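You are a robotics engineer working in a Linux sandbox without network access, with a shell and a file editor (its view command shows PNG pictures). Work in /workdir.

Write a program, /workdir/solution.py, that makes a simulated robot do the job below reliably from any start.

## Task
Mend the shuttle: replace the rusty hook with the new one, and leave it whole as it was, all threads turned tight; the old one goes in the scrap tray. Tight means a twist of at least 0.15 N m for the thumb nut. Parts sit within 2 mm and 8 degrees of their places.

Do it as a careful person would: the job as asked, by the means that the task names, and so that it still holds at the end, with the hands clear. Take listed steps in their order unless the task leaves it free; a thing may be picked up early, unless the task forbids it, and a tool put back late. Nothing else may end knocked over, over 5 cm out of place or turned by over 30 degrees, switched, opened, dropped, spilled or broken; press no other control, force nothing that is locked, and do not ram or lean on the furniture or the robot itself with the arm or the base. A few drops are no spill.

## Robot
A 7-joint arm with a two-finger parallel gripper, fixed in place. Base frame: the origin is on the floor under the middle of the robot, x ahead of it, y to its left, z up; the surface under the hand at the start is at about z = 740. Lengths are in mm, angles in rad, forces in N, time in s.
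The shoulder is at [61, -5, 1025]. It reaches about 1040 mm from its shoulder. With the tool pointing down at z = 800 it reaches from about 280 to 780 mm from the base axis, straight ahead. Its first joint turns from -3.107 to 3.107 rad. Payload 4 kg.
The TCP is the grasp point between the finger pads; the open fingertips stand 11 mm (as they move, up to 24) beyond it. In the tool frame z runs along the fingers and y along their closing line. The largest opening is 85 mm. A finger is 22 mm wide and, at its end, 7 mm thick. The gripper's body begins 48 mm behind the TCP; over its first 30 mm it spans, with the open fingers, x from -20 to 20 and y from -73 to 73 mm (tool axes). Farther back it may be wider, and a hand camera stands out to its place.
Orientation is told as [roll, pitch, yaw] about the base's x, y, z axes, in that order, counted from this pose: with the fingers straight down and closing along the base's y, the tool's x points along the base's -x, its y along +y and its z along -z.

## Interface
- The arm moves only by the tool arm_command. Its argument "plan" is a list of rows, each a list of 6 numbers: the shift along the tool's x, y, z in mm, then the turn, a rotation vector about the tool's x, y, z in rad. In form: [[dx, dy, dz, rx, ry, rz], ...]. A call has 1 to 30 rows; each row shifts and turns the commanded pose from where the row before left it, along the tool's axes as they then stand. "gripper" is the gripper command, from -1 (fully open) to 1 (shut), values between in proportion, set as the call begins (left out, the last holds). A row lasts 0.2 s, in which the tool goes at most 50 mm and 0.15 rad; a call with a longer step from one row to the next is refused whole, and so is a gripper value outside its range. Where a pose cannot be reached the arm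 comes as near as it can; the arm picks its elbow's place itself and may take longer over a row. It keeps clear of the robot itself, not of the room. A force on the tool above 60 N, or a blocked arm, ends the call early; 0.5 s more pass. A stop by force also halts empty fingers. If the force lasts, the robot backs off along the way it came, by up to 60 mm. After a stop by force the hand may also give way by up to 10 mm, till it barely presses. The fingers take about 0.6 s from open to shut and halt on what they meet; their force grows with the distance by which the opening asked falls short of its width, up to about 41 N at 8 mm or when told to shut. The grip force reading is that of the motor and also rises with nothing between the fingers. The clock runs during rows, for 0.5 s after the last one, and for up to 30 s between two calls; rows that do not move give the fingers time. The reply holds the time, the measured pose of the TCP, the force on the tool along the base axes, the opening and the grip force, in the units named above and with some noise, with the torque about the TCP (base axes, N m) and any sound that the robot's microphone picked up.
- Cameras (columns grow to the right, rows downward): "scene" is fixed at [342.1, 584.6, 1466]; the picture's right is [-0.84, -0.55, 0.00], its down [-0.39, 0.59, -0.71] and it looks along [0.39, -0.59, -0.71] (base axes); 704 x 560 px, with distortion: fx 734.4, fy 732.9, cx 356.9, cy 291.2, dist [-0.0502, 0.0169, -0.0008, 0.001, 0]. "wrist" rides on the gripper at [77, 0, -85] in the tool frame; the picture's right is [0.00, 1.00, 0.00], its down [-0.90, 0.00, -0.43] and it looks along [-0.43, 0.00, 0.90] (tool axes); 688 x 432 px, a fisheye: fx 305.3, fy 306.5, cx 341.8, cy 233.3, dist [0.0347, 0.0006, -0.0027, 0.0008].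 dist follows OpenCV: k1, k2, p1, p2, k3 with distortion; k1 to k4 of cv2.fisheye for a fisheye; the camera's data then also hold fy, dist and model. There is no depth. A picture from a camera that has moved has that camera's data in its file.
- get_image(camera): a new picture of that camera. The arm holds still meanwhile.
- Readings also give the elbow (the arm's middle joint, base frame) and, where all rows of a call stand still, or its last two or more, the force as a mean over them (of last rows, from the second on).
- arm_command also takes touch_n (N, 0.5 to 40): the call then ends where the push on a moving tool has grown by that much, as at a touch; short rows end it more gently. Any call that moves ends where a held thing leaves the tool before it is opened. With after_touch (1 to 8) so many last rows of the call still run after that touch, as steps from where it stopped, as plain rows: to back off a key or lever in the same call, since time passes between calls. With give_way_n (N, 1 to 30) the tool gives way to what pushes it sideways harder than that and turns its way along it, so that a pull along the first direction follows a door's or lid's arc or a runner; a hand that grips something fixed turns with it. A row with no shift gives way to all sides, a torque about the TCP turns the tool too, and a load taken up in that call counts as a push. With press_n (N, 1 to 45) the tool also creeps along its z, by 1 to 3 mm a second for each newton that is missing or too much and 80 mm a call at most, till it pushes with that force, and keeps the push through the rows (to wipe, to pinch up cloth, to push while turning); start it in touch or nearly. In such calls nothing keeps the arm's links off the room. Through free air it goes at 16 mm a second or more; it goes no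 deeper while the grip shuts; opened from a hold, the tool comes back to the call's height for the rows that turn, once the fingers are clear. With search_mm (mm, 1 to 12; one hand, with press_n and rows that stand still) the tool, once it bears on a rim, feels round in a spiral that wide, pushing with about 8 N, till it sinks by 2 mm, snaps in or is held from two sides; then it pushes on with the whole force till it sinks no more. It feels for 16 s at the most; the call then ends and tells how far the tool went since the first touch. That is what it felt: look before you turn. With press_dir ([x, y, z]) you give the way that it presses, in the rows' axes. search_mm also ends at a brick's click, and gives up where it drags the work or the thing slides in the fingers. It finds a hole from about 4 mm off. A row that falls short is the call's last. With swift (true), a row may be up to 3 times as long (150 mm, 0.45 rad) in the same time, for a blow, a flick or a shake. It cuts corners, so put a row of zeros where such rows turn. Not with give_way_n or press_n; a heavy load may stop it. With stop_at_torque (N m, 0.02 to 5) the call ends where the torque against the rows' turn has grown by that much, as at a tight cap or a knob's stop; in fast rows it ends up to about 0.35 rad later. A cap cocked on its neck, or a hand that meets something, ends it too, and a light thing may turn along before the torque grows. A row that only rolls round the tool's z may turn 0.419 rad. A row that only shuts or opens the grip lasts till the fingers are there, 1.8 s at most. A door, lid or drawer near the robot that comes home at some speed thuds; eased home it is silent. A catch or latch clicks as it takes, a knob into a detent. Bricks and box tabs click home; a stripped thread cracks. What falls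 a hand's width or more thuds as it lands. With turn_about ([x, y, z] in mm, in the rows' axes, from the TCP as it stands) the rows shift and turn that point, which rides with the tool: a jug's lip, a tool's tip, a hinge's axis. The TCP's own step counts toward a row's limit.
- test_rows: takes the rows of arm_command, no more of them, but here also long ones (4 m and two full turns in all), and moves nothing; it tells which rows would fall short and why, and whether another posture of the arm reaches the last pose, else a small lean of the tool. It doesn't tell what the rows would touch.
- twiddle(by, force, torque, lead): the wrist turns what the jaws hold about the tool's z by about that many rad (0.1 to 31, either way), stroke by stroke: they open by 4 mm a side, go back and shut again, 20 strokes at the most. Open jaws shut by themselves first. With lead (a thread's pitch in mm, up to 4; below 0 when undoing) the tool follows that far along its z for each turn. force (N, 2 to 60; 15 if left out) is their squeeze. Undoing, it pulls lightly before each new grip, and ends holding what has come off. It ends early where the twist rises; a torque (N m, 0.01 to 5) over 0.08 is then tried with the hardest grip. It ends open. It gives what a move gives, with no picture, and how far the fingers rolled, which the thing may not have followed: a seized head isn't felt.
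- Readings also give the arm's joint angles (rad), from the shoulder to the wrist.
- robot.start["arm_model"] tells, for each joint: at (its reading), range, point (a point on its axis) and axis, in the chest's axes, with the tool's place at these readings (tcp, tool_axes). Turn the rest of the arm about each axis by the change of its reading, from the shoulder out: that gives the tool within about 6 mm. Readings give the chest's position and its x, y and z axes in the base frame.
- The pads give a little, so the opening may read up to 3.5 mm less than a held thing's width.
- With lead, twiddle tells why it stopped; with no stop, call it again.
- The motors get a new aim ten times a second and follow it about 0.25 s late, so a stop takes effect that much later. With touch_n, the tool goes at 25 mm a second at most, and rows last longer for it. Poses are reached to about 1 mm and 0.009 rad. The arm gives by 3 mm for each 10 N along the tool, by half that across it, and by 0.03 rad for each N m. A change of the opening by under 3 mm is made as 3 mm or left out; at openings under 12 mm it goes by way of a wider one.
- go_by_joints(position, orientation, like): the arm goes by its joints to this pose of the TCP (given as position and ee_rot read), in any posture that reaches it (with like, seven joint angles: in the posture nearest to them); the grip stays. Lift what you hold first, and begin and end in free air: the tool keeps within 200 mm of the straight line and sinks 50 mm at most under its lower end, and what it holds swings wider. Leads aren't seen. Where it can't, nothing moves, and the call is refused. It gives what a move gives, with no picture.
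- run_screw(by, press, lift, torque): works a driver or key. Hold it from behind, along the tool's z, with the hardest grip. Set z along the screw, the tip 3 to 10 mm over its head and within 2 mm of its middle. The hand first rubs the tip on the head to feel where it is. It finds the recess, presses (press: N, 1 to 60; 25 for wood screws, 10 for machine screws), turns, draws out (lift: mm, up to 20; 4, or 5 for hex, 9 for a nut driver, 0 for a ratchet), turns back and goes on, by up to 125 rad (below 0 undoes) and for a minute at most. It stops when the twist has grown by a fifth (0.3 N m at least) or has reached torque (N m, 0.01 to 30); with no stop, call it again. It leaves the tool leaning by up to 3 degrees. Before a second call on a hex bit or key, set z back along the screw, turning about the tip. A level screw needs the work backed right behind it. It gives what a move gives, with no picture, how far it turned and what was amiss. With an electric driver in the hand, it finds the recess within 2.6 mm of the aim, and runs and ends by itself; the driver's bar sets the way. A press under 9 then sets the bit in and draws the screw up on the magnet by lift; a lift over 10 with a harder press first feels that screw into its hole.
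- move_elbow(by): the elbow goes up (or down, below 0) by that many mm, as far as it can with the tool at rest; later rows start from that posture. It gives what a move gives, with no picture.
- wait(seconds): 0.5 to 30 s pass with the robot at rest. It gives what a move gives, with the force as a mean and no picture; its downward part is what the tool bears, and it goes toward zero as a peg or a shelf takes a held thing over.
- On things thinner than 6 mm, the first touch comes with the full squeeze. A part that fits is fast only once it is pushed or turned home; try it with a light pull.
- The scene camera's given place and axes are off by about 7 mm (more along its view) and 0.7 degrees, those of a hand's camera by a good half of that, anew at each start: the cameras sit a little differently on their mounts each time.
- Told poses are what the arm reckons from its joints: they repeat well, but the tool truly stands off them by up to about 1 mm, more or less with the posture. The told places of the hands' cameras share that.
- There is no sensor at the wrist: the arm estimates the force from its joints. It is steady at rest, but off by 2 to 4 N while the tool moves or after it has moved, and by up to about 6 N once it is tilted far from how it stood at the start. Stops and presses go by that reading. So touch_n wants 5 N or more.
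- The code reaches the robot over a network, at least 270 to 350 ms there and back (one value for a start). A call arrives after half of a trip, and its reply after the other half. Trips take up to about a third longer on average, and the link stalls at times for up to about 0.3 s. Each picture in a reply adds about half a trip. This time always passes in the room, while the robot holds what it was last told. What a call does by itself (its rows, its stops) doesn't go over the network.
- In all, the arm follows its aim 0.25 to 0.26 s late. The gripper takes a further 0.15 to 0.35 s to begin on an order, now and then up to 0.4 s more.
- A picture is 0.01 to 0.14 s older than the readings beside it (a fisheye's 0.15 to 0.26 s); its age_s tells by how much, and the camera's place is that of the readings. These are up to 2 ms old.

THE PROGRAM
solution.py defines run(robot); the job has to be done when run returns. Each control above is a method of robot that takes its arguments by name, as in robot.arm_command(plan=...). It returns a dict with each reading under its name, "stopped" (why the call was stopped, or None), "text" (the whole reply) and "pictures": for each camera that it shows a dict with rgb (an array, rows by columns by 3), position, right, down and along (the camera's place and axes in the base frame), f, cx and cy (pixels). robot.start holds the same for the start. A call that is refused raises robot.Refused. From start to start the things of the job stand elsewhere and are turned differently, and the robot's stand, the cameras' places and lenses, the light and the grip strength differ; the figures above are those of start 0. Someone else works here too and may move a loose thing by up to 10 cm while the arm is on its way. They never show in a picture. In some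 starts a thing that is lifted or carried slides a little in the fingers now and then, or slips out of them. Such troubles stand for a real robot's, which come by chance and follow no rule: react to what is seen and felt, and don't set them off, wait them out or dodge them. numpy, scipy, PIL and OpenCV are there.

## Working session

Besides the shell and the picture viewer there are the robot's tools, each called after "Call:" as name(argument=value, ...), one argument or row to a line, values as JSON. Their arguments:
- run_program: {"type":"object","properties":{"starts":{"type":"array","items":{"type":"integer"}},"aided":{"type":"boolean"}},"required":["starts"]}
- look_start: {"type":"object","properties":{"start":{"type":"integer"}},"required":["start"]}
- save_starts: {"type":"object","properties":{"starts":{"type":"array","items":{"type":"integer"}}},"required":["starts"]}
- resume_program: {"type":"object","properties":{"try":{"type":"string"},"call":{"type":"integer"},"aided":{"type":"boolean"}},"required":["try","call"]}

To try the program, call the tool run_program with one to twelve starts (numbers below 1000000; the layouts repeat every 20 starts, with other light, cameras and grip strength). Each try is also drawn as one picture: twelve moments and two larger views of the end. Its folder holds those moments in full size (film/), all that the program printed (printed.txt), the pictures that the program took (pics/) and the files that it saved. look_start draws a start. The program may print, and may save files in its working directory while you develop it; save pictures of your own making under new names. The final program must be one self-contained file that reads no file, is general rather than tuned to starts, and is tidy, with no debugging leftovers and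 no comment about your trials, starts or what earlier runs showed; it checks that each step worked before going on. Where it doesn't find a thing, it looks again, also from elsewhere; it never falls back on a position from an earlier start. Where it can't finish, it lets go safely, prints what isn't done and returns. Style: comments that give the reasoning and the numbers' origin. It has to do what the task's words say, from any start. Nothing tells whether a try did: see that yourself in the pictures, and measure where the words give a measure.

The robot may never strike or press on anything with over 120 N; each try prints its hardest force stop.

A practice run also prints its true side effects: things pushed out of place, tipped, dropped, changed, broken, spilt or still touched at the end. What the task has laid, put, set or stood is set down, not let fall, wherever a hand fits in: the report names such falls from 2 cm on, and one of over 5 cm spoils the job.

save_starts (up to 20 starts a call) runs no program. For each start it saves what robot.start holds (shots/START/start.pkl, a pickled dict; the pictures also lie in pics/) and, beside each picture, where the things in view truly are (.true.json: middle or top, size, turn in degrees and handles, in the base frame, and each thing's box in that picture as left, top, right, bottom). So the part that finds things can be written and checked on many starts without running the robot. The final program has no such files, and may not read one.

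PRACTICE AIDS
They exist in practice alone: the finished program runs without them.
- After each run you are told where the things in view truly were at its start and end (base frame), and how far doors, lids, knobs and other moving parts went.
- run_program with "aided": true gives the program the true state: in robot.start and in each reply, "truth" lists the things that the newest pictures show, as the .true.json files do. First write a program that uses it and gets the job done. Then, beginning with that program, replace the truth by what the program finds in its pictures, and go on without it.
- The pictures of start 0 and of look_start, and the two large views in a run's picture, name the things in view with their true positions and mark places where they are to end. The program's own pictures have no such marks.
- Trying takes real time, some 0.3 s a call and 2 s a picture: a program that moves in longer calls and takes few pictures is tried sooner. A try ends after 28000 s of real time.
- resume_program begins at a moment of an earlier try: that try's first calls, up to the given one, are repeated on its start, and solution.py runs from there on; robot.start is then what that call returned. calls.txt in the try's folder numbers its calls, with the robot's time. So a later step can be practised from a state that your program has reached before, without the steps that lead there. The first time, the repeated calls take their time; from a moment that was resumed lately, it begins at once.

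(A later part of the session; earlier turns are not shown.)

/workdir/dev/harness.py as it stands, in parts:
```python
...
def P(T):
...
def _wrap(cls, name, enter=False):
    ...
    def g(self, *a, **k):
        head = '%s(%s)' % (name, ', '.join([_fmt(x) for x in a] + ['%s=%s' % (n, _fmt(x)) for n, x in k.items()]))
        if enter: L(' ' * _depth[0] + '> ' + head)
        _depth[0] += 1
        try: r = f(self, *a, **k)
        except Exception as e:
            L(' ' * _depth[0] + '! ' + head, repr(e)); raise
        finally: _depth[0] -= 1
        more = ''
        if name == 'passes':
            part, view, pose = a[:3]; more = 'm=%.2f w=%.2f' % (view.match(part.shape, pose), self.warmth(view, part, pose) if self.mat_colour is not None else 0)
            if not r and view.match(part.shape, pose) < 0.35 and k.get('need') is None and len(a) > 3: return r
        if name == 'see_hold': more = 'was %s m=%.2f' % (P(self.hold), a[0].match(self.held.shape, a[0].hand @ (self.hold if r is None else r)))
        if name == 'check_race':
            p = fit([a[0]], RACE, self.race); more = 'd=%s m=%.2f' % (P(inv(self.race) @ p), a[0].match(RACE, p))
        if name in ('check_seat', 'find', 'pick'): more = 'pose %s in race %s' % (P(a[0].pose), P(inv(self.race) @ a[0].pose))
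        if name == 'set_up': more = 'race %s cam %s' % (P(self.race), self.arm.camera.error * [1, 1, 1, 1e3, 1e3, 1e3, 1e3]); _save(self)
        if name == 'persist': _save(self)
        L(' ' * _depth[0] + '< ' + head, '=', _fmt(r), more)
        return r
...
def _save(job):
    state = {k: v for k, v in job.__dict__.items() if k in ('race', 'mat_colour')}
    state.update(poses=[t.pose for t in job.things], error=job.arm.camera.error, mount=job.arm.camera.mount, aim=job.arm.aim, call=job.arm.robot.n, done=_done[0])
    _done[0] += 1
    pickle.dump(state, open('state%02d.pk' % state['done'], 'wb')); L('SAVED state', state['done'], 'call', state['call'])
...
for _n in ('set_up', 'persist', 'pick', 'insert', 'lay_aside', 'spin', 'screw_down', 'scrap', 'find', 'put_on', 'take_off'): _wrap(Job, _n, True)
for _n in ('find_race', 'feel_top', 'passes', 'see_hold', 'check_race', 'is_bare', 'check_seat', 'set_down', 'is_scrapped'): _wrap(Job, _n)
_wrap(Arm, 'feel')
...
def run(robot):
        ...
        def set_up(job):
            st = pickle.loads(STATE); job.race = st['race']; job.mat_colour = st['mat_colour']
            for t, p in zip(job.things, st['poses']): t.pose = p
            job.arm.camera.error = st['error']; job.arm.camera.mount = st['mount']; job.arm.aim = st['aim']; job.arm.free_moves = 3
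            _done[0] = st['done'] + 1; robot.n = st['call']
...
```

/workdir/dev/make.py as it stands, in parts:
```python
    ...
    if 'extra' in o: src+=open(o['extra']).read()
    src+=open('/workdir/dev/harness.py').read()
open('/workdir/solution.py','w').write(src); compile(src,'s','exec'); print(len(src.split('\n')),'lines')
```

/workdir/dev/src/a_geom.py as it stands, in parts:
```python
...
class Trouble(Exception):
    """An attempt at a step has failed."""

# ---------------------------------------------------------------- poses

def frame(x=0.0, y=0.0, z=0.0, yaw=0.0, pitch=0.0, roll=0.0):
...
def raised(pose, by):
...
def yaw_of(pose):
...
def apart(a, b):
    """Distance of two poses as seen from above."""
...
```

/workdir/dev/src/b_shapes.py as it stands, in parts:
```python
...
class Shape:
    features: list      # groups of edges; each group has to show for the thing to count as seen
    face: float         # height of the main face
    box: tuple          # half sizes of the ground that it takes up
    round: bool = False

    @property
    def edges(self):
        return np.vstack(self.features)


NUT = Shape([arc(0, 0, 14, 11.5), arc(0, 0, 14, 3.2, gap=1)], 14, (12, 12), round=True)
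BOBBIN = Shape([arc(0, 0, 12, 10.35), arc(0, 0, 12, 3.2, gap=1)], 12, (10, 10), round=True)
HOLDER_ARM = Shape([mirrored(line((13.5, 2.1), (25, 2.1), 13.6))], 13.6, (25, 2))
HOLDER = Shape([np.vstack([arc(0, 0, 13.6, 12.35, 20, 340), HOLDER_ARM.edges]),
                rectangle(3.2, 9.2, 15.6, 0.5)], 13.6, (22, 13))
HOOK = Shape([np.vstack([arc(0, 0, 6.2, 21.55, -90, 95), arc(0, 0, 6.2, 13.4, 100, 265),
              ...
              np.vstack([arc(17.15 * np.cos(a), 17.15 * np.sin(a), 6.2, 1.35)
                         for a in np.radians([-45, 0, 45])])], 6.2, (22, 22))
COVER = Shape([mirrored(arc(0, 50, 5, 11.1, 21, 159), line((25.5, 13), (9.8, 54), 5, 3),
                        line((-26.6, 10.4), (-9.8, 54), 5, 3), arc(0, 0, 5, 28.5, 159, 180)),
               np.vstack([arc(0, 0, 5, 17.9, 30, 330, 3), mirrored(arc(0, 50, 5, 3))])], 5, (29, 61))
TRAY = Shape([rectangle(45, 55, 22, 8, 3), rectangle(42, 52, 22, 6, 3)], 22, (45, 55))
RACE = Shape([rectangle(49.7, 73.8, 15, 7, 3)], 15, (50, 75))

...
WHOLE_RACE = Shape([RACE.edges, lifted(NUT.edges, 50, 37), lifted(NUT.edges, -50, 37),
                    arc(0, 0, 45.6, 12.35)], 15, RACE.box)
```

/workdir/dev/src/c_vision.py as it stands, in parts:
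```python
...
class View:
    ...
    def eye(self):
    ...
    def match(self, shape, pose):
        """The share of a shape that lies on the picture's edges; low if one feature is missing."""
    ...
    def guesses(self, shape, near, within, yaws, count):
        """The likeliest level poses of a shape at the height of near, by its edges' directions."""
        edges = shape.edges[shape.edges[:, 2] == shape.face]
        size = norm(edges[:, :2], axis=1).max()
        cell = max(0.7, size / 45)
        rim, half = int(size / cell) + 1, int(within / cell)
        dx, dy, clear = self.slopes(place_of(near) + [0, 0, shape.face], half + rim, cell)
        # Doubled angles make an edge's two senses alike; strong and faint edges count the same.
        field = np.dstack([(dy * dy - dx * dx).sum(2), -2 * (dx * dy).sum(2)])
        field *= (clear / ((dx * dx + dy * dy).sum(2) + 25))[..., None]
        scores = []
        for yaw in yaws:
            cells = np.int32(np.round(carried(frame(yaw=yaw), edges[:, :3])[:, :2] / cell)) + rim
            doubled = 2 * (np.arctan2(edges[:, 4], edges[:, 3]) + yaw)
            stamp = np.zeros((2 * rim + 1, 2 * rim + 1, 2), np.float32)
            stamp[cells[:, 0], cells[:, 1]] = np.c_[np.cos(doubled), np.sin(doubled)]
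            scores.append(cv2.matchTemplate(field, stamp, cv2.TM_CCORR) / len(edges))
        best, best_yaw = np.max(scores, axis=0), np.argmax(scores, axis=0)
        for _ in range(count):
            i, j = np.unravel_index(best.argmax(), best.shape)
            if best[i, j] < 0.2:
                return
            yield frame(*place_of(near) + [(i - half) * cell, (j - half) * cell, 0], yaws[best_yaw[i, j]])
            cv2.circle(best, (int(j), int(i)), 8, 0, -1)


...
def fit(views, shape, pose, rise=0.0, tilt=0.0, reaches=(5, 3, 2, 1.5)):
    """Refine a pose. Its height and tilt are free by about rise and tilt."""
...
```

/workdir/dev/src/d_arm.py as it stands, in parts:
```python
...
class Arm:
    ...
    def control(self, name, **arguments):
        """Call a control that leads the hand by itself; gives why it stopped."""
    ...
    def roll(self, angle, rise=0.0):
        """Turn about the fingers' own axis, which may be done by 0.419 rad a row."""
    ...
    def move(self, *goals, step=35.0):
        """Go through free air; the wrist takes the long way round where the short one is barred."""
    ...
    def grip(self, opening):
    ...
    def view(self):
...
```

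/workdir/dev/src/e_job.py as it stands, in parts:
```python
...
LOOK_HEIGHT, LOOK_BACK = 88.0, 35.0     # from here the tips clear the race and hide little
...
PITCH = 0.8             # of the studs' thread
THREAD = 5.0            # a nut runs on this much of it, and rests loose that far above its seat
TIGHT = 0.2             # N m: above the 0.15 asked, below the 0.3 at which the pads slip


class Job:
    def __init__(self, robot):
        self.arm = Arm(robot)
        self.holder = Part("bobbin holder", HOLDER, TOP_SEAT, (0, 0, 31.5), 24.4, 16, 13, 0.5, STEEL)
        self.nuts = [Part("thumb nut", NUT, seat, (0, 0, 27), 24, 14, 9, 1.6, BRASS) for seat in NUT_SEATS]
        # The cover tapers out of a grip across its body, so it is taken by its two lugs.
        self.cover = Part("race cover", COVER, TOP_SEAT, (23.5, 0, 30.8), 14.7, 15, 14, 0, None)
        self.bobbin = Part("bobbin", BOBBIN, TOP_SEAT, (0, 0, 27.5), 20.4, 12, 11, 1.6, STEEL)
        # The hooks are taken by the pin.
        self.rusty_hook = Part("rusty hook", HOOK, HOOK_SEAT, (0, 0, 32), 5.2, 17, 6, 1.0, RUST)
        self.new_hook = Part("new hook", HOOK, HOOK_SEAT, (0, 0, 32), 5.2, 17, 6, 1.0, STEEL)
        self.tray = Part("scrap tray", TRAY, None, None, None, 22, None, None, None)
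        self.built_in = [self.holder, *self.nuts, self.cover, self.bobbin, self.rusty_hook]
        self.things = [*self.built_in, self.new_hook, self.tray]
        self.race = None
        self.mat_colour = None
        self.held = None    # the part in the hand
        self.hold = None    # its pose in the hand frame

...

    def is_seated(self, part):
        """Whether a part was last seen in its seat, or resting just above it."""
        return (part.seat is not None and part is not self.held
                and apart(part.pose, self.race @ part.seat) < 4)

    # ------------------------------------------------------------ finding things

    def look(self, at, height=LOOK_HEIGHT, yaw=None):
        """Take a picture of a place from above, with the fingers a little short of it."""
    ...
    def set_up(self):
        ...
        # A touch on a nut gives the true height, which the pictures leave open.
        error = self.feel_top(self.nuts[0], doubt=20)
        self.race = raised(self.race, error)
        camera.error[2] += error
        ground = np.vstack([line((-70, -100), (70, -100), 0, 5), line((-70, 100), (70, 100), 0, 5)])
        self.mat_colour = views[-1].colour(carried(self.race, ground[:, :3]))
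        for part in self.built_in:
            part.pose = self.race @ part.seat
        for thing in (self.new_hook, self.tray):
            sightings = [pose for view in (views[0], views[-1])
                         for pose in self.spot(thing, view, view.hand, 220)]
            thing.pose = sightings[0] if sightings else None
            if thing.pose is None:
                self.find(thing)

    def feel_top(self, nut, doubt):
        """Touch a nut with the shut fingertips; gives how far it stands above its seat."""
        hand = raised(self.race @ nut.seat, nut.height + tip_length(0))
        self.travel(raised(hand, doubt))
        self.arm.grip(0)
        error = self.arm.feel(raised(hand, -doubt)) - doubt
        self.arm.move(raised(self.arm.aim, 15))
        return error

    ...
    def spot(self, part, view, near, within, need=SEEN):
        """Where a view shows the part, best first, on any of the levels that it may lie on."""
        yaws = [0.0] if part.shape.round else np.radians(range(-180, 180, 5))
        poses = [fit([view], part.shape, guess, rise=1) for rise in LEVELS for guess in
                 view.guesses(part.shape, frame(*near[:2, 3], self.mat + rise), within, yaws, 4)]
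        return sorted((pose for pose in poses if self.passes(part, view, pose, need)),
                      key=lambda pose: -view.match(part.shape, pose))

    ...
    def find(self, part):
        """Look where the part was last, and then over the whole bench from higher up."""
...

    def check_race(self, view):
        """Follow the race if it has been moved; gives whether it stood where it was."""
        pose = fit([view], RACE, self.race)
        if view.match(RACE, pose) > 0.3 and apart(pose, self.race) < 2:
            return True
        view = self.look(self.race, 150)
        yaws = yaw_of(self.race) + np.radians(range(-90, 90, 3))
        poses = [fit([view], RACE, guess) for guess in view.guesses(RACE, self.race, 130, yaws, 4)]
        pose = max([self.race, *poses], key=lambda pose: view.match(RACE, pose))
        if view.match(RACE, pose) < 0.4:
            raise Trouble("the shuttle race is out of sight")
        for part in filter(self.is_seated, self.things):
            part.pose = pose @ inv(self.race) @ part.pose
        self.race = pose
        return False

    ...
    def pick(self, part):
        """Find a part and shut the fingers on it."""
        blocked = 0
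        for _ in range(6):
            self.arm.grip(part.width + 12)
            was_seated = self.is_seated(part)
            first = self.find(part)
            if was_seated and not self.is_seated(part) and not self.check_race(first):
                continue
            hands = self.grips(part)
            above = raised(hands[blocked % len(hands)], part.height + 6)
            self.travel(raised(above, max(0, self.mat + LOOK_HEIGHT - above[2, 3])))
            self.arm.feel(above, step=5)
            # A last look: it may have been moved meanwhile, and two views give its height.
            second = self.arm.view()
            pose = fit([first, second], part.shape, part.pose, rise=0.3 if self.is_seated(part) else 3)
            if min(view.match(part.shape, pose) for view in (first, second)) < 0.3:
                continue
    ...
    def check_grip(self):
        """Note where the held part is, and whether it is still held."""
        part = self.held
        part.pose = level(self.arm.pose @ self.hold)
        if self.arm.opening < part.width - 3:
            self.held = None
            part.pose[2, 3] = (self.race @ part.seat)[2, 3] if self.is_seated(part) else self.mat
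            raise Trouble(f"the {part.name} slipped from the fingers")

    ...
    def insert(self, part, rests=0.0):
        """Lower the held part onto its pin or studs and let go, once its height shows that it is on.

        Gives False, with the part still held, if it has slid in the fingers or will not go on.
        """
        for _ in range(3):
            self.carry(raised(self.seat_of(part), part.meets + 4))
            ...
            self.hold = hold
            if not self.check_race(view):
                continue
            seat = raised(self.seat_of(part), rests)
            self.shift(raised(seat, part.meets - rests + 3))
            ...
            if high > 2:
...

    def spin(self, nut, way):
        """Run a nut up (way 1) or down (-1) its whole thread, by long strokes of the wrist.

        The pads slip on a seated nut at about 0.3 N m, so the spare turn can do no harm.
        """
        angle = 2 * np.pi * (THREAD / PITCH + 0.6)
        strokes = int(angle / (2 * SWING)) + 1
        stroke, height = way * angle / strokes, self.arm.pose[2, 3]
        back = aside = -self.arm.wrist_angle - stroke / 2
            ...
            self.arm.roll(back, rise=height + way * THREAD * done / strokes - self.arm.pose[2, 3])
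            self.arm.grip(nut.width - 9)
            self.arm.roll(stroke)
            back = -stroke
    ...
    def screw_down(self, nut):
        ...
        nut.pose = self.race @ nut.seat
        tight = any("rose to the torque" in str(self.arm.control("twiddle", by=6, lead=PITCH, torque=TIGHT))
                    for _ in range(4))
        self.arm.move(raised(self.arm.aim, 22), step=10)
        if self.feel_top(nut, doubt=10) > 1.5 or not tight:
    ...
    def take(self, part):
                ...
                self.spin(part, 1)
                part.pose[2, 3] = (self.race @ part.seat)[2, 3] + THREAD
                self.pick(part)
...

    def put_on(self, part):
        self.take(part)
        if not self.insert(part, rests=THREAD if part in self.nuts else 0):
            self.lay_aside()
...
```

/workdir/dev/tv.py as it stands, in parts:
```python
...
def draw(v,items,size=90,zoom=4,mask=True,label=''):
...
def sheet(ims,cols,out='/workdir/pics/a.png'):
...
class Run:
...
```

```bash
cd /workdir; ls runs/016_start29; cat runs/016_start29/printed.txt | tail; tail -12 runs/016_start29/log.txt | cut -c1-250; tail -5 runs/016_start29/calls.txt | cut -c1-200; for s in 20 21 22 24 25 27 28 30 31 32 33; do grep -m1 -E "'gripper': 0.65" runs/016_start$s/log.txt | sed 's/.* w /w /'; grep "< set_up" runs/016_start$s/log.txt | cut -c1-150; done;  grep -v "truth {" runs/016_start20/log.txt | sed -n '/persist(take_off, thumb/,$p' | head -32 | cut -c1-220
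```

```text
calls.txt
film
film.png
log.txt
pics
printed.txt
solution.py
      #15  {'plan': 13} t38 (571.40 -33.50 926.10 0.1°) F [1.8, 0.9, -1.7] Mz -0.14 w 85.2 g 0.1 q7 0.18 
      #16 view w=85.2 hand (571.40 -33.50 926.10 -0.0°)
        truth {}
      #17  {'plan': 7} t42 (607.50 104.80 851.00 0.0°) F [0.8, -0.3, -1.0] Mz -0.12 w 85.2 g 0.0 q7 -0.07 
      #18  {'plan': 1, 'gripper': 1.0} t44 (607.50 104.70 851.30 0.0°) F [0.8, -0.3, -1.0] Mz -0.12 w 0.0 g 36.8 q7 -0.07 
      #19  {'plan': 27, 'touch_n': 6.0} t48 (607.30 104.90 826.60 0.0°) F [1.6, -0.2, 0.3] Mz 0.13 w 0.0 g 35.8 q7 -0.06 stopped in row 20: the force on the tool changed by as much as was asked; the commanded pose now lies on the row's line, as far a
  < feel((607.26 104.68 811.01 -0.0°)) = 15.59 
      #20  {'plan': 3} t50 (607.60 105.10 841.10 0.0°) F [1.9, 0.2, -0.7] Mz -0.14 w 0.0 g 36.3 q7 -0.07 
 < feel_top(thumb nut, doubt=20) = -4.41 
 < passes(new hook, view4, (601.08 -74.92 779.25 5.9°), 0.50) = False m=0.49 w=-0.05
 < passes(new hook, view4, (609.99 49.40 779.43 96.6°), 0.50) = False m=0.38 w=0.20
 < passes(new hook, view4, (602.12 -65.34 789.25 8.9°), 0.50) = False m=0.44 w=-0.04
16 38.3 s get_image
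17 41.6 s arm_command
18 43.7 s arm_command
19 48.5 s arm_command
20 49.9 s arm_command
w 23.9 g 37.2 q7 -0.09 
< set_up() = None race (707.11 55.59 752.02 0.1°) cam [ 1.7   3.46  2.26  0.96 -2.48 -8.57  4.24]
w 24.1 g 25.7 q7 0.11 
< set_up() = None race (608.23 -44.83 752.92 -0.1°) cam [ 0.01 -4.98 -2.83 -4.21 -3.54  2.58  1.16]
w 24.0 g 25.2 q7 -0.25 
< set_up() = None race (658.66 154.82 752.92 -0.1°) cam [-4.61 -1.07 -4.41 -1.95 -1.3  -5.09 -0.93]
w 24.1 g 35.9 q7 0.01 
< set_up() = None race (657.94 6.23 752.02 0.1°) cam [ 3.07  2.28  5.65  1.03  6.71 -2.66 -0.47]
w 24.1 g 41.9 q7 -0.16 
< set_up() = None race (607.85 105.09 752.62 0.0°) cam [-1.36 -0.11  2.75 -1.99  8.92  7.14 -0.36]
w 24.0 g 44.0 q7 0.11 
< set_up() = None race (608.59 -44.83 752.82 0.0°) cam [-4.86 -3.97 -5.88 -1.69 -9.15 -4.66  0.05]
w 23.9 g 34.3 q7 -0.16 
< set_up() = None race (707.97 105.01 752.52 -0.0°) cam [-1.8  -3.71  3.37  4.6  12.4   0.57  4.17]
w 24.0 g 32.1 q7 0.05 
< set_up() = None race (757.82 -45.14 752.32 -0.0°) cam [-1.29  0.88  3.15  2.94 -2.8   2.18  1.94]
w 24.1 g 28.7 q7 -0.00 
< set_up() = None race (658.39 5.30 752.62 -0.0°) cam [-1.   -1.46  0.09 -9.59  6.07  3.7  -1.04]
w 24.1 g 40.2 q7 -0.08 
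< set_up() = None race (608.43 53.90 752.62 -0.1°) cam [-1.48 -0.2  -4.25  3.57 -1.02 -2.19 -1.11]
w 23.9 g 42.9 q7 -0.09 
< set_up() = None race (708.41 54.93 752.92 -0.1°) cam [ 1.4  -0.48 -0.85  3.6   0.72 -2.95 -0.18]
> persist(take_off, thumb nut)
 > take_off(thumb nut)
  > pick(thumb nut)
      #37  {'plan': 1, 'gripper': 0.15} t105 (701.80 175.90 801.30 0.4°) F [-0.2, 1.2, -2.1] Mz -0.11 w 36.4 g 0.1 q7 -0.19 
   > find(thumb nut)
      #38  {'plan': 7} t107 (672.30 105.20 840.90 0.4°) F [1.3, 2.1, -1.0] Mz 0.02 w 36.4 g 0.1 q7 -0.08 
      #39 view w=36.4 hand (672.30 105.20 840.90 0.5°)
    < passes(thumb nut, view39, (707.13 105.73 789.02 0.1°), need=0.40) = True m=0.80 w=0.62
   < find(thumb nut) = view39 pose (707.13 105.73 789.02 0.1°) in race (0.06 50.14 37.00 0.0°)
      #40  {'plan': 4} t109 (706.80 105.80 840.20 0.4°) F [-0.1, 0.5, -0.7] Mz 0.08 w 36.4 g 0.0 q7 -0.09 
      #41  {'plan': 1, 'touch_n': 6.0} t110 (707.10 105.70 836.00 -0.1°) F [0.0, 0.5, 0.3] Mz 0.03 w 36.4 g 0.1 q7 -0.09 
   < feel((707.13 105.73 836.02 0.1°), step=5) = -0.02 
      #42 view w=36.4 hand (707.10 105.70 836.00 -0.0°)
      #43  {'plan': 7, 'touch_n': 6.0} t113 (706.70 105.50 816.10 -0.1°) F [-0.3, 0.5, -0.3] Mz 0.08 w 36.4 g 0.1 q7 -0.09 
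   < feel((707.02 105.73 816.07 0.1°), step=3) = 0.03 
      #44  {'plan': 1, 'gripper': 0.65} t115 (707.60 105.70 816.70 -0.1°) F [-0.6, 0.3, -0.7] Mz 0.07 w 23.9 g 37.2 q7 -0.09 
      #45 view w=23.9 hand (707.60 105.70 816.70 -0.0°)
   < see_hold(view45, sure=True) = (-0.98 -0.12 -27.63 0.0°) was (-0.58 0.00 -27.63 0.0°) m=0.74
  < pick(thumb nut) = None pose (707.02 105.73 789.07 0.1°) in race (-0.04 50.14 37.05 0.0°)
  > lay_aside()
      #46  {'plan': 5, 'touch_n': 6.0} t117 (707.40 105.70 816.70 -0.1°) F [-1.0, 0.5, -0.8] Mz 0.09 w 23.9 g 37.1 q7 -0.09 stopped in row 3: the force on the tool changed by as much as was asked; the commanded pose now 
   < feel((707.02 105.73 835.65 0.1°), step=4) = -18.95 
      #47  {'plan': 5, 'touch_n': 6.0} t119 (707.40 105.80 816.70 -0.1°) F [-1.0, 0.7, -0.8] Mz 0.09 w 23.9 g 37.4 q7 -0.09 stopped in row 3: the force on the tool changed by as much as was asked; the commanded pose now 
   < feel((707.02 105.73 835.65 0.1°), step=4) = -18.95 
      #48  {'plan': 5, 'touch_n': 6.0} t120 (707.40 105.80 816.70 -0.1°) F [-0.9, 0.7, -0.8] Mz 0.09 w 23.9 g 37.3 q7 -0.09 stopped in row 3: the force on the tool changed by as much as was asked; the commanded pose now 
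   < feel((707.02 105.73 835.65 0.1°), step=4) = -18.95 
      #49  {'plan': 21, 'touch_n': 6.0} t122 (707.40 105.80 816.70 -0.1°) F [-0.6, 0.6, -0.8] Mz 0.07 w 23.9 g 37.5 q7 -0.09 stopped in row 5: the force on the tool changed by as much as was asked; the commanded pose now
   < feel((707.40 105.80 786.70 -0.1°)) = 30.00 
      #50  {'plan': 1, 'gripper': 0.15} t123 (707.30 105.70 816.70 -0.1°) F [-0.6, 0.6, -0.8] Mz 0.08 w 35.9 g 0.0 q7 -0.09 
      #51  {'plan': 5} t125 (707.70 105.80 837.00 -0.1°) F [1.2, -0.6, -0.6] Mz 0.14 w 35.9 g 0.1 q7 -0.09 
   ! lay_aside() Trouble('the thumb nut does not come off')
  ! take_off(thumb nut) Trouble('the thumb nut does not come off')
```

```bash
cd /workdir; free -m; dmesg 2>/dev/null | tail -8; cat /sys/fs/cgroup/memory.max /sys/fs/cgroup/memory.events 2>/dev/null; cat dev/tv.py; grep -E "^ *#2[01] " runs/016_start2[0-8]/log.txt | cut -c1-80 | head -8
```

```text
               total        used        free      shared  buff/cache   available
Mem:            3984         328        3691          13         177        3655
Swap:              0           0           0
import pickle,glob,sys,time
from scipy.optimize import least_squares
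exec(''.join(open(f'/workdir/dev/src/{f}').read() for f in ('a_geom.py','b_shapes.py','c_vision.py')))
np.set_printoptions(suppress=True, precision=2, linewidth=200)
def load(f): return pickle.load(open(f,'rb'))
def cam_of(start): return Camera(load(f'/workdir/shots/{start}/start.pkl'))
def view_of(cam,f):
    d=load(f); v=View(cam,d['pic'],d['last']['position'],d['last']['opening']); v.truth={}
    for t in d['r'].get('truth',[]): v.truth.setdefault(t['name'],t)
    return v
def P(T): return '(%.2f %.2f %.2f | %.1f° t%.1f°)'%(*T[:3,3],np.degrees(yaw_of(T)),np.degrees(tilt_of(T)))
def draw(v,items,size=90,zoom=4,mask=True,label=''):
    c=v.project(carried(items[0][1],np.array([[0,0,items[0][0].face]])))[0]; o=np.int32(c-size/2)
    M=np.float32([[zoom,0,-o[0]*zoom],[0,zoom,-o[1]*zoom]])
    im=cv2.warpAffine(np.ascontiguousarray(v.picture['rgb'][:,:,::-1]),M,(int(size*zoom),)*2,flags=cv2.INTER_CUBIC)
    if mask:
        m=cv2.warpAffine(v.clear,M,(int(size*zoom),)*2)>0.5
        cs,_=cv2.findContours(np.uint8(~m),cv2.RETR_LIST,cv2.CHAIN_APPROX_NONE); cv2.drawContours(im,cs,-1,(255,128,0),1)
    for sh,T in items:
        for p in v.project(carried(T,sh.edges[:,:3])): cv2.circle(im,tuple(np.int32((p-o)*zoom*8)),8,(0,0,255),-1,cv2.LINE_AA,3)
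    cv2.putText(im,label,(3,14),0,0.45,(0,255,0),1)
    return im
def sheet(ims,cols,out='/workdir/pics/a.png'):
    h=max(i.shape[0] for i in ims); w=max(i.shape[1] for i in ims)
    ims=[np.pad(i,((0,h-i.shape[0]),(0,w-i.shape[1]),(0,0))) for i in ims]
    while len(ims)%cols: ims.append(ims[0]*0)
    cv2.imwrite(out,np.vstack([np.hstack(ims[i:i+cols]) for i in range(0,len(ims),cols)]))
import json,re,os
class Run:
    def __init__(s,R):
        s.R=R='/workdir/runs/'+R.split('runs/')[-1]; s.log=open(R+'/log.txt').read().split('\n')
        s.start=int(R.split('start')[1])
        files=sorted(glob.glob(R+'/pics/*_wrist.png')); s.calls=[]; s.w={}; s.reading={}
        last=None
        for l in s.log:
            m=re.match(r'\s+#(\d+) view w=([\d.-]+)',l)
            if m: n=int(m[1]); s.calls.append(n); s.w[n]=float(m[2]); s.reading[n]=last
            else:
                m=re.search(r'#\d+ .* t\d+ \((\S+) (\S+) (\S+) (\S+)°',l)
                if m: last=np.array([float(x) for x in m.groups()])
        s.files=dict(zip(s.calls,files[-len(s.calls):]))
        s.cam=Camera.__new__(Camera); s.cam.error=np.zeros(7)
        st=sorted(glob.glob(R+'/state*.pk'))
        if st:
            s.state=load(st[0]); s.cam.mount=s.state['mount']; s.cam.error=s.state['error']; s.race=s.state['race']
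        elif s.start<20: s.cam=cam_of(s.start)
    def pic(s,n):
        p=json.load(open(s.files[n][:-3]+'json')); p['rgb']=cv2.imread(s.files[n])[:,:,::-1].copy(); return p
    def view(s,n): return View(s.cam,s.pic(n),s.reading[n][:3],s.w[n])
def feats(v,sh,T): return np.array([v.match(Shape([e],0,0),T) for e in sh.features])
runs/016_start20/log.txt:      #20  {'plan': 3} t48 (706.60 105.50 842.20 -0.1°)
runs/016_start20/log.txt:      #21  {'plan': 1, 'gripper': 0.14} t80 (706.50 105
runs/016_start21/log.txt:      #20  {'plan': 3} t49 (608.50 5.30 842.80 0.1°) F 
runs/016_start21/log.txt:      #21  {'plan': 1, 'gripper': 0.14} t80 (608.40 5.3
runs/016_start22/log.txt:      #20  {'plan': 3} t51 (658.70 205.00 843.20 0.1°) 
runs/016_start22/log.txt:      #21  {'plan': 1, 'gripper': 0.14} t82 (658.60 205
runs/016_start24/log.txt:      #20  {'plan': 3} t48 (657.60 56.30 842.00 0.1°) F
runs/016_start24/log.txt:      #21  {'plan': 1, 'gripper': 0.14} t80 (657.50 56.
```

```bash
cd /workdir; python3 - <<'EOF'
def sub(f, a, b, n=1):
    s=open(f).read(); assert s.count(a)>=1, a; assert n==0 or s.count(a)==n, (a, s.count(a)); open(f,'w').write(s.replace(a,b))
g='dev/src/a_geom.py'; j='dev/src/e_job.py'; d='dev/src/d_arm.py'; h='dev/harness.py'; v='dev/src/c_vision.py'
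sub(v,'''        cell = max(0.7, size / 45)
''','''        cell = max(0.7, size / 45, (self.eye()[2, 3] - near[2, 3]) / 260)    # about a pixel
''')
sub(v,'''        scores = []
        for yaw in yaws:''','''        best, best_yaw = np.zeros((2, 2 * half + 1, 2 * half + 1), np.float32)
        for yaw in yaws:''')
sub(v,'''            scores.append(cv2.matchTemplate(field, stamp, cv2.TM_CCORR) / len(edges))
        best, best_yaw = np.max(scores, axis=0), np.argmax(scores, axis=0)
''','''            score = cv2.matchTemplate(field, stamp, cv2.TM_CCORR) / len(edges)
            best_yaw[score > best] = yaw
            np.maximum(best, score, out=best)
''')
sub(v,"yaws[best_yaw[i, j]])","best_yaw[i, j])")
sub(j,'''        return (part.seat is not None and part is not self.held
                and apart(part.pose, self.race @ part.seat) < 4)''','''        return part.seat is not None and apart(part.pose, self.race @ part.seat) < 4''')
sub(j,'''        yaws = [0.0] if part.shape.round else np.radians(range(-180, 180, 5))
''','''        yaws = [0.0] if part.shape.round else np.radians(range(-180, 180, 5 if part.shape.box[1] > 30 else 10))
''')
EOF
cat >> dev/tv.py <<'EOF'
class Arm:
    def __init__(s,r): pass
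exec(open('/workdir/dev/src/e_job.py').read())
def job_of(r):
    j=Job(None); j.race=r.race; j.mat_colour=r.state['mat_colour']
    for t,p in zip(j.things,r.state['poses']): t.pose=p
    return j
EOF
cat > /tmp/t.py <<'EOF'
exec(open('/workdir/dev/tv.py').read())
import resource
for R in sorted(glob.glob('/workdir/runs/016_*')):
    r=Run(R)
    if not hasattr(r,'state'): continue
    j=job_of(r); out=[]; t=time.time()
    for th,n in ((j.new_hook,r.calls[7]),(j.tray,r.calls[1]),(j.new_hook,r.calls[1]),(j.tray,r.calls[7])):
        v=r.view(n); ps=j.spot(th,v,v.hand,220)
        out.append('%s m%.2f'%(P(inv(r.race)@ps[0]),v.match(th.shape,ps[0])) if ps else '-')
    print(r.start,*out,'%.1fs'%(time.time()-t))
print(resource.getrusage(0).ru_maxrss/1e3,'MB')
EOF
python3 /tmp/t.py
```

```text
20 (-7.83 -149.88 7.42 | -0.1° t0.0°) m0.88 (1.78 224.93 -0.71 | -179.9° t0.0°) m0.90 (-5.86 -130.00 27.72 | 4.7° t0.0°) m0.57 - 49.0s
21 (-7.58 -149.82 7.52 | -1.0° t0.0°) m0.96 (2.09 224.76 -0.02 | -179.9° t0.0°) m0.83 (-5.36 -129.82 27.86 | 5.8° t0.0°) m0.55 - 54.0s
22 (-7.55 -150.23 7.50 | -0.7° t0.0°) m0.95 (2.11 224.79 0.49 | -179.8° t0.0°) m0.82 (-5.67 -129.99 27.83 | 5.2° t0.0°) m0.54 - 45.3s
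24 (-7.76 -149.86 7.68 | -0.7° t0.0°) m0.91 (1.88 224.47 0.14 | 180.0° t0.0°) m0.84 (-5.31 -130.04 27.76 | 5.7° t0.0°) m0.56 - 40.8s
25 (-7.62 -149.81 7.77 | -1.1° t0.0°) m0.86 (1.93 224.43 0.52 | -179.9° t0.0°) m0.82 (-5.17 -130.49 27.70 | 5.7° t0.0°) m0.56 - 27.6s
27 (-7.53 -150.14 7.58 | -0.3° t0.0°) m0.95 (1.98 224.82 0.65 | -179.9° t0.0°) m0.80 - - 25.1s
28 (-7.65 -149.85 7.55 | -0.6° t0.0°) m0.95 (1.64 224.73 -0.23 | -179.9° t0.0°) m0.83 (-4.85 -129.83 27.80 | 5.0° t0.0°) m0.58 - 26.3s
30 (-7.60 -149.99 7.56 | -0.3° t0.0°) m0.95 (2.17 224.63 0.24 | -180.0° t0.0°) m0.83 (-5.17 -130.74 27.68 | 4.5° t0.0°) m0.58 - 26.4s
31 (-7.42 -150.02 7.52 | -0.4° t0.0°) m0.92 (2.11 224.92 0.34 | 180.0° t0.0°) m0.84 (-5.07 -130.41 27.65 | 5.4° t0.0°) m0.56 - 29.8s
32 (-7.80 -150.39 7.33 | -1.0° t0.0°) m0.95 (1.94 224.97 0.19 | -180.0° t0.0°) m0.85 - - 34.4s
33 (-7.60 -150.01 7.60 | -0.1° t0.0°) m0.93 (2.10 225.06 0.43 | -180.0° t0.0°) m0.91 (-5.28 -129.77 27.79 | 5.6° t0.0°) m0.57 - 39.0s
156.744 MB
```

```bash
cd /workdir; cat > /tmp/t.py <<'EOF'
exec(open('/workdir/dev/tv.py').read())
ims=[]
for R in ('013_start0','013_start2','013_start10'):
    r=Run(R); print(R)
    for n in r.calls:
        v=r.view(n); h=inv(r.race)@v.hand
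        if abs(h[1,3])<10 and -45<h[0,3]<-25 and h[2,3]<120 and abs(yaw_of(h))<.1:
            p=fit([v],RACE,r.race); p2=fit([v],RACE,r.race,rise=1); print(' ',n,P(h),'->',P(inv(r.race)@p),'%.2f'%v.match(RACE,p),P(inv(r.race)@p2),'%.2f'%v.match(RACE,p2)); last=v,p
    if R=='013_start0':
        r4=Run('014_start0'); r4.cam=r.cam
        for n in r4.calls:
            v=r4.view(n); h=inv(r.race)@v.hand
            if abs(h[1,3])<10 and -45<h[0,3]<-25 and h[2,3]<120 and abs(yaw_of(h))<.1:
                p=fit([v],RACE,r.race); print(' ',n,P(h),'->',P(inv(r.race)@p),'%.2f'%v.match(RACE,p))
    ims.append(draw(last[0],[(RACE,r.race)],320,2.5))
for R in sorted(glob.glob('/workdir/runs/016_*')):
    r=Run(R)
    if not hasattr(r,'state'): continue
    print(r.start,*[P(inv(r.race)@fit([r.view(r.calls[i])],RACE,r.race)) for i in (4,8)])
sheet(ims[:2],2)
EOF
python3 /tmp/t.py
```

```text
013_start0
  10 (-30.77 -0.65 107.68 | 0.4° t0.9°) -> (-0.21 0.70 0.00 | -0.0° t0.0°) 0.74 (-0.24 0.70 -0.28 | -0.1° t0.0°) 0.75
  23 (-34.87 -0.25 87.98 | -0.0° t0.3°) -> (-0.41 0.51 0.00 | 0.1° t0.0°) 0.60 (-0.29 0.45 -1.10 | -0.1° t0.0°) 0.66
  171 (-35.17 -0.35 87.88 | -0.2° t0.4°) -> (-0.31 0.67 0.00 | 0.1° t0.0°) 0.71 (-0.22 0.65 -0.06 | -0.1° t0.0°) 0.72
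  189 (-34.77 -0.05 88.68 | -0.2° t0.4°) -> (-0.16 0.56 0.00 | -0.2° t0.0°) 0.74 (-0.15 0.51 -0.09 | -0.2° t0.0°) 0.74
  207 (-34.87 0.05 88.38 | 0.2° t0.8°) -> (0.12 0.68 0.00 | -0.2° t0.0°) 0.79 (-0.02 0.22 -0.69 | -0.1° t0.0°) 0.81
  236 (-34.97 -0.05 87.98 | -0.1° t0.0°) -> (-0.02 0.65 0.00 | -0.3° t0.0°) 0.79
  253 (-35.17 -0.05 88.68 | -0.1° t0.5°) -> (-0.26 0.47 0.00 | -0.4° t0.0°) 0.74
  270 (-34.67 -0.15 89.08 | 0.2° t0.3°) -> (-0.26 0.90 0.00 | 0.3° t0.0°) 0.83
  352 (-34.87 -0.25 87.58 | -0.2° t0.3°) -> (0.17 0.66 0.00 | -0.0° t0.0°) 0.62
013_start2
  10 (-41.15 -2.34 95.68 | 0.6° t0.0°) -> (-0.38 0.58 0.00 | -0.0° t0.0°) 0.69 (-0.38 0.03 -1.16 | -0.0° t0.0°) 0.75
  23 (-34.65 0.06 88.18 | -0.2° t0.0°) -> (0.11 0.45 0.00 | -0.4° t0.0°) 0.68 (-0.14 0.02 -0.88 | -0.1° t0.0°) 0.72
  171 (-36.15 0.56 87.78 | -0.0° t0.0°) -> (-0.62 0.74 0.00 | -0.4° t0.0°) 0.78 (-0.83 0.31 -0.87 | -0.1° t0.0°) 0.81
  189 (-34.95 0.46 86.98 | -0.1° t0.0°) -> (0.14 0.73 0.00 | -0.3° t0.0°) 0.73 (-0.25 0.28 -0.92 | -0.1° t0.0°) 0.81
  207 (-33.75 -0.64 88.48 | -0.2° t0.0°) -> (-0.19 0.48 0.00 | 0.2° t0.0°) 0.78 (-0.41 -0.18 -1.16 | -0.1° t0.0°) 0.85
013_start10
  10 (-33.46 4.47 106.18 | 0.1° t0.8°) -> (-0.28 0.96 0.00 | 0.1° t0.0°) 0.58 (-0.24 1.36 -0.93 | 0.1° t0.0°) 0.60
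  23 (-35.16 0.17 88.68 | 0.3° t0.7°) -> (-0.48 0.69 0.00 | 0.3° t0.0°) 0.59 (-0.47 1.00 -0.62 | 0.2° t0.0°) 0.61
  178 (-34.96 0.57 88.18 | -0.3° t0.9°) -> (-0.14 0.98 0.00 | 0.0° t0.0°) 0.66 (-0.06 1.33 -0.75 | -0.1° t0.0°) 0.68
  194 (-35.56 0.07 87.68 | 0.3° t0.4°) -> (-0.06 0.92 0.00 | -0.0° t0.0°) 0.64 (-0.03 1.11 -0.45 | -0.1° t0.0°) 0.66
  212 (-35.46 0.07 88.18 | 0.1° t0.8°) -> (-0.27 1.02 0.00 | 0.1° t0.0°) 0.67 (-0.26 1.07 -0.09 | 0.1° t0.0°) 0.67
20 (-0.00 0.67 0.00 | -0.3° t0.0°) (-0.77 0.69 0.00 | -0.0° t0.0°)
21 (-0.47 0.85 0.00 | 0.1° t0.0°) (-0.41 0.60 0.00 | 0.1° t0.0°)
22 (-0.13 0.46 0.00 | 0.1° t0.0°) (-0.62 0.47 0.00 | -0.0° t0.0°)
24 (-0.33 0.71 0.00 | -0.0° t0.0°) (-0.34 0.74 0.00 | 0.1° t0.0°)
25 (-0.55 0.67 0.00 | 0.2° t0.0°) (-0.51 0.60 0.00 | 0.1° t0.0°)
27 (-0.52 0.68 0.00 | -0.0° t0.0°) (-0.66 0.60 0.00 | 0.1° t0.0°)
28 (-0.38 0.84 0.00 | -0.4° t0.0°) (-0.68 0.90 0.00 | 0.2° t0.0°)
30 (-0.46 0.70 0.00 | 0.2° t0.0°) (-0.53 0.60 0.00 | 0.1° t0.0°)
31 (-0.08 0.49 0.00 | -0.5° t0.0°) (-0.50 0.85 0.00 | 0.1° t0.0°)
32 (-0.41 0.68 0.00 | 0.3° t0.0°) (-0.58 0.56 0.00 | 0.2° t0.0°)
33 (-0.13 0.61 0.00 | -0.3° t0.0°) (0.22 1.08 0.00 | -0.2° t0.0°)
```

View /workdir/pics/a.png

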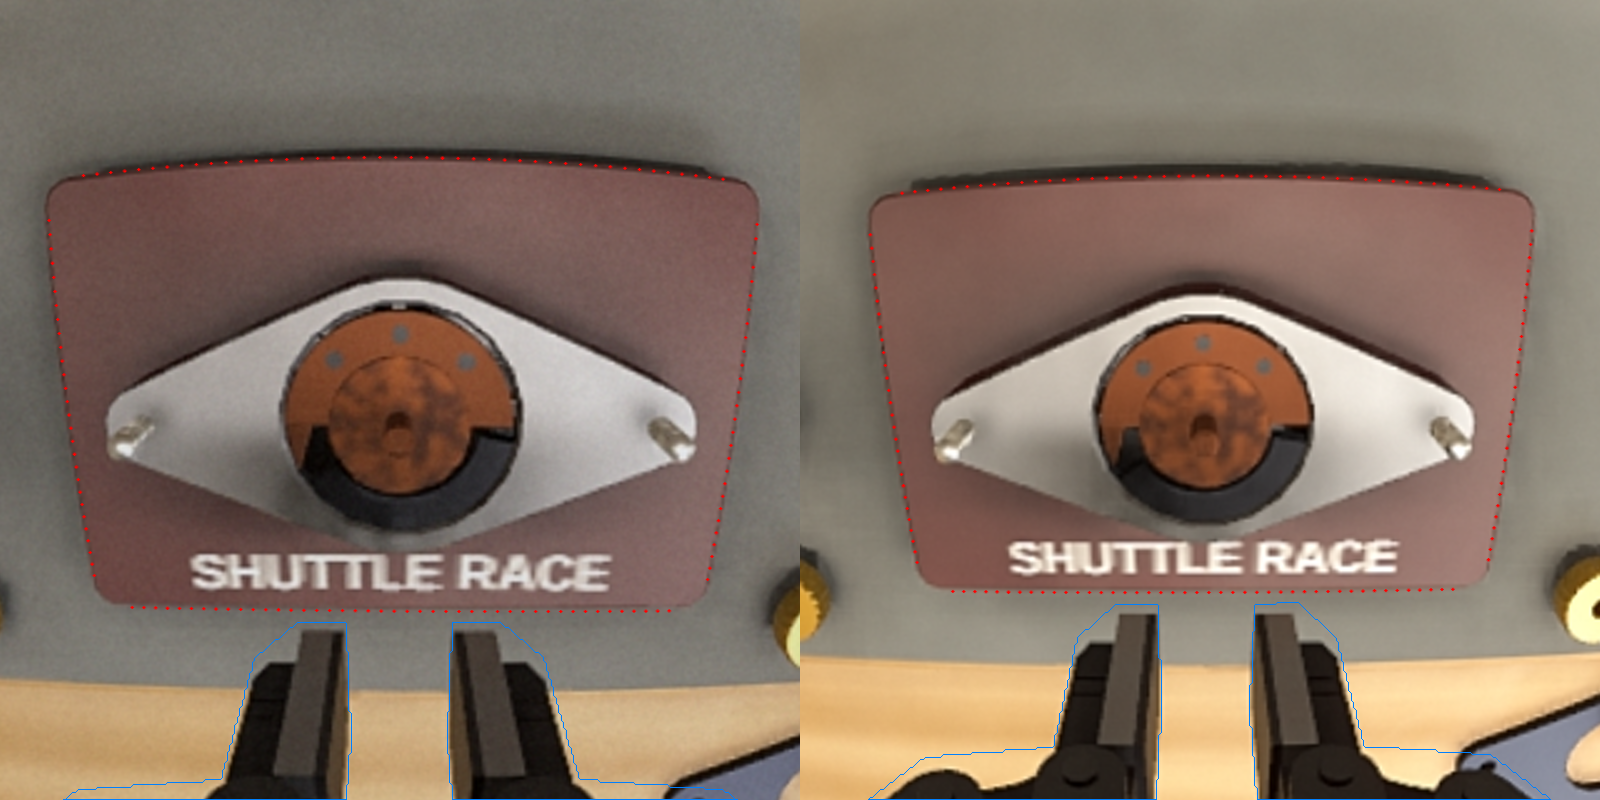

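```bash
cd /workdir; python3 - <<'EOF'
def sub(f, a, b, n=1):
    s=open(f).read(); assert s.count(a)>=1, a; assert n==0 or s.count(a)==n, (a, s.count(a)); open(f,'w').write(s.replace(a,b))
def cut(f, a, b, new):
    s=open(f).read(); i=s.index(a); k=s.index(b,i); open(f,'w').write(s[:i]+new+s[k:])
g='dev/src/a_geom.py'; j='dev/src/e_job.py'; d='dev/src/d_arm.py'; h='dev/harness.py'; v='dev/src/c_vision.py'; b='dev/src/b_shapes.py'
sub(b,'''    round: bool = False

''','''    yaws: range         # degrees: the turns worth trying in a search

    @property
    def round(self):
        return len(self.yaws) == 1

''')
sub(b,"(12, 12), round=True)","(12, 12), range(1))"); sub(b,"(10, 10), round=True)","(10, 10), range(1))")
sub(b,"13.6, (25, 2))","13.6, (25, 2), range(0, 360, 10))")
sub(b,"13.6, (22, 13))","13.6, (22, 13), range(0, 360, 10))")
sub(b,"6.2, (22, 22))","6.2, (22, 22), range(0, 360, 10))")
sub(b,"5, (29, 61))","5, (29, 61), range(0, 360, 5))")
sub(b,"22, (45, 55))","22, (45, 55), range(-90, 90, 5))")
sub(b,"15, (50, 75))","15, (50, 75), range(-90, 90, 3))")
sub(b,"15, RACE.box)","15, RACE.box, RACE.yaws)")
cut(j,"        yaws = [0.0] if part.shape.round","        poses = [fit(","        yaws = np.radians(part.shape.yaws)\n")
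cut(j,"        for thing in (self.new_hook, self.tray):","    def feel_top",'''        self.plate = inv(self.race) @ fit([self.look(self.race)], RACE, self.race)
        for thing in (self.new_hook, self.tray):
            sightings = [(view.match(thing.shape, pose), pose) for view in (views[0], views[-1])
                         for pose in self.spot(thing, view, view.hand @ frame(LOOK_BACK), 160)]
            if sightings:
                thing.pose = max(sightings, key=lambda sighting: sighting[0])[1]
            else:
                self.find(thing)

''')
sub(j,'''        self.mat_colour = None
''','''        self.plate = None   # where its plate's edge seems to be: light and shade shift it by 0.7
        self.mat_colour = None
''')
cut(j,"    def is_seated","    # ------",'''    def is_seated(self, part):
        """Whether a part was last seen in its seat, or just above it; a nut fits either stud."""
        return any(apart(part.pose, self.race @ seat) < 4
                   for seat in (NUT_SEATS if part in self.nuts else [part.seat]))

''')
sub(j,'''        self.things = [*self.built_in, self.new_hook, self.tray]
''','''        self.parts = [*self.built_in, self.new_hook]
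        self.things = [*self.parts, self.tray]
''')
cut(j,"    def check_race","    # ------",'''    def locate_race(self):
        """Follow the race, which stands loose on the mat, with the parts that sit in it."""
        view = self.look(self.race)
        plate = fit([view], RACE, self.race @ self.plate)
        if view.match(RACE, plate) < 0.45:
            view = self.look(self.race, 150)
            guesses = view.guesses(RACE, self.race, 130, yaw_of(self.race) + np.radians(RACE.yaws), 4)
            plate = max([plate, *(fit([view], RACE, guess) for guess in guesses)],
                        key=lambda pose: view.match(RACE, pose))
            view = self.look(plate, yaw=yaw_of(plate))
            plate = fit([view], RACE, plate)
            if view.match(RACE, plate) < 0.35:
                raise Trouble("the shuttle race is out of sight")
        race = plate @ inv(self.plate)
        # One picture scatters by 0.3 mm, so less than 0.8 at either stud is not taken for a move.
        if max(apart(race @ seat, self.race @ seat) for seat in NUT_SEATS) > 0.8:
            for part in filter(self.is_seated, self.parts):
                part.pose = race @ inv(self.race) @ part.pose
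            self.race = race

    def race_stands(self, view):
        """Whether a view from close by shows the race about where it was."""
        pose = fit([view], RACE, self.race)
        return view.match(RACE, pose) > 0.3 and apart(pose, self.race) < 2

''')
sub(j,'''            if was_seated and not self.is_seated(part) and not self.check_race(first):
                continue
''','''            if was_seated and not self.is_seated(part):
                self.locate_race()
''')
sub(j,'''            if not self.check_race(view):
                continue
''','''            if not self.race_stands(view):
                self.locate_race()
                continue
''')
sub(j,'''    def put_on(self, part):
''','''    def put_on(self, part):
        self.locate_race()
''')
cut(j,"    def spin(","        strokes = int",'''    def spin(self, nut, way):
        """Run a nut up (way 1) or down (-1) its thread, by long strokes of the wrist.

        Going up it gets a good half turn to spare. Going down it is held lightly, and is left
        that much short of its seat, since the race might turn along.
        """
        angle = 2 * np.pi * (THREAD / PITCH + 0.6 * way)
''')
sub(j,'''            self.arm.grip(nut.width - 9)
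            self.arm.roll(stroke)''','''            self.arm.grip(nut.width - (9 if way > 0 else 4))
            self.arm.roll(stroke)''')
cut(j,"        tight = any(","        self.arm.move(raised(self.arm.aim, 22)",'''        # A weak grip may slip short of the first twist; the second has to be reached.
        self.arm.control("twiddle", by=8, lead=PITCH, torque=TWIST)
        tight = any("rose to the torque" in str(self.arm.control("twiddle", by=4, lead=PITCH, torque=TIGHT))
                    for _ in range(3))
''')
cut(j,"TIGHT = 0.2 ","\n\n\nclass Job",'''TWIST, TIGHT = 0.25, 0.17   # N m: tightened to, and checked for; 0.15 is asked''')
sub(j,"part.pose[2, 3] = (self.race @ part.seat)[2, 3] + THREAD","part.pose[2, 3] = self.mat + part.seat[2, 3] + THREAD")
sub(j,"part.pose[2, 3] = (self.race @ part.seat)[2, 3] if self.is_seated(part) else self.mat","part.pose[2, 3] = self.mat + self.is_seated(part) * part.seat[2, 3]")
sub(h,"('race', 'mat_colour')","('race', 'mat_colour', 'plate')"); sub(h,"job.mat_colour = st['mat_colour']","job.mat_colour = st['mat_colour']; job.plate = st['plate']")
sub(h,"if name == 'check_race':","if name == 'locate_race': more = 'race ' + P(self.race)\n        if name == 'race_stands':")
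sub(h,"'check_race', 'is_bare'","'race_stands', 'locate_race', 'is_bare'")
sub('dev/tv.py',"Shape([e],0,0)","Shape([e],0,0,range(1))")
EOF
python3 dev/make.py; grep -n "check_race\|Slipped" solution.py
```

```text
1123 lines
```

Call:
run_program(
  starts=[22,27],
  aided=true,
)

```text
start 22: the program ran to its end; ended at 1399 s after 638 calls; force stops 0; side effects: none; picture: runs/017_start22/film.png
truly, at the start (base frame, mm): new hook middle [654.0, 5.0, 770.0], turned -90.0 degrees; race cover middle [658.0, 155.0, 792.0], turned -90.0 degrees; bobbin holder middle [665.0, 155.0, 793.0], turned -90.0 degrees; thumb nut middle [658.0, 205.0, 797.0], turned -90.0 degrees; thumb nut middle [658.0, 105.0, 797.0], turned -90.0 degrees; rusty hook middle [662.0, 155.0, 788.0], turned -90.0 degrees; scrap top [660.0, 380.0, 757.0], turned -90.0 degrees
truly, at the end (base frame, mm): new hook middle [662.0, 155.0, 788.0], turned -88.0 degrees; race cover middle [658.0, 155.0, 792.0], turned -91.0 degrees; bobbin holder middle [665.0, 155.0, 793.0], turned -89.0 degrees; thumb nut middle [658.0, 205.0, 797.0], turned 179.0 degrees; thumb nut middle [657.0, 105.0, 797.0], turned 176.0 degrees; rusty hook middle [654.0, 374.0, 766.0], turned -91.0 degrees; scrap top [660.0, 380.0, 757.0], turned -90.0 degrees; scrap tray middle [660.0, 380.0, 764.0], turned -90.0 degrees; shuttle race middle [657.0, 155.0, 776.0], turned -91.0 degrees; shuttle repair board middle [720.0, 155.0, 750.0], turned -90.0 degrees
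Trying again: the new hook slipped from the fingers.
Trying again: the new hook could not be gripped.
Trying again: the new hook could not be gripped.
Trying again: the new hook could not be gripped.
Trying again: the new hook does not show in its seat.
Trying again: the bobbin sits askew.
Trying again: the thumb nut slipped from the fingers.
The shuttle is mended.

start 27: the program ran to its end; ended at 957 s after 410 calls; force stops 0; side effects: none; picture: runs/017_start27/film.png
truly, at the start (base frame, mm): new hook middle [604.0, -195.0, 770.0], turned -90.0 degrees; race cover middle [608.0, -45.0, 792.0], turned -90.0 degrees; bobbin holder middle [615.0, -45.0, 793.0], turned -90.0 degrees; thumb nut middle [608.0, 5.0, 797.0], turned -90.0 degrees; thumb nut middle [608.0, -95.0, 797.0], turned -90.0 degrees; rusty hook middle [612.0, -45.0, 788.0], turned -90.0 degrees; scrap top [610.0, 180.0, 757.0], turned -90.0 degrees; shuttle race middle [608.0, -45.0, 776.0], turned -90.0 degrees; shuttle repair board middle [670.0, -45.0, 750.0], turned -90.0 degrees; scrap tray middle [610.0, 180.0, 764.0], turned -90.0 degrees
truly, at the end (base frame, mm): new hook middle [612.0, -45.0, 788.0], turned -90.0 degrees; race cover middle [608.0, -45.0, 792.0], turned -90.0 degrees; bobbin holder middle [616.0, -45.0, 793.0], turned -89.0 degrees; thumb nut middle [608.0, 5.0, 797.0], turned 173.0 degrees; thumb nut middle [608.0, -95.0, 797.0], turned -178.0 degrees; rusty hook middle [603.0, 177.0, 766.0], turned -90.0 degrees; scrap top [610.0, 180.0, 757.0], turned -90.0 degrees; scrap tray middle [610.0, 180.0, 764.0], turned -90.0 degrees; shuttle race middle [608.0, -45.0, 776.0], turned -90.0 degrees; shuttle repair board middle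 [670.0, -45.0, 750.0], turned -90.0 degrees
The shuttle is mended.
```

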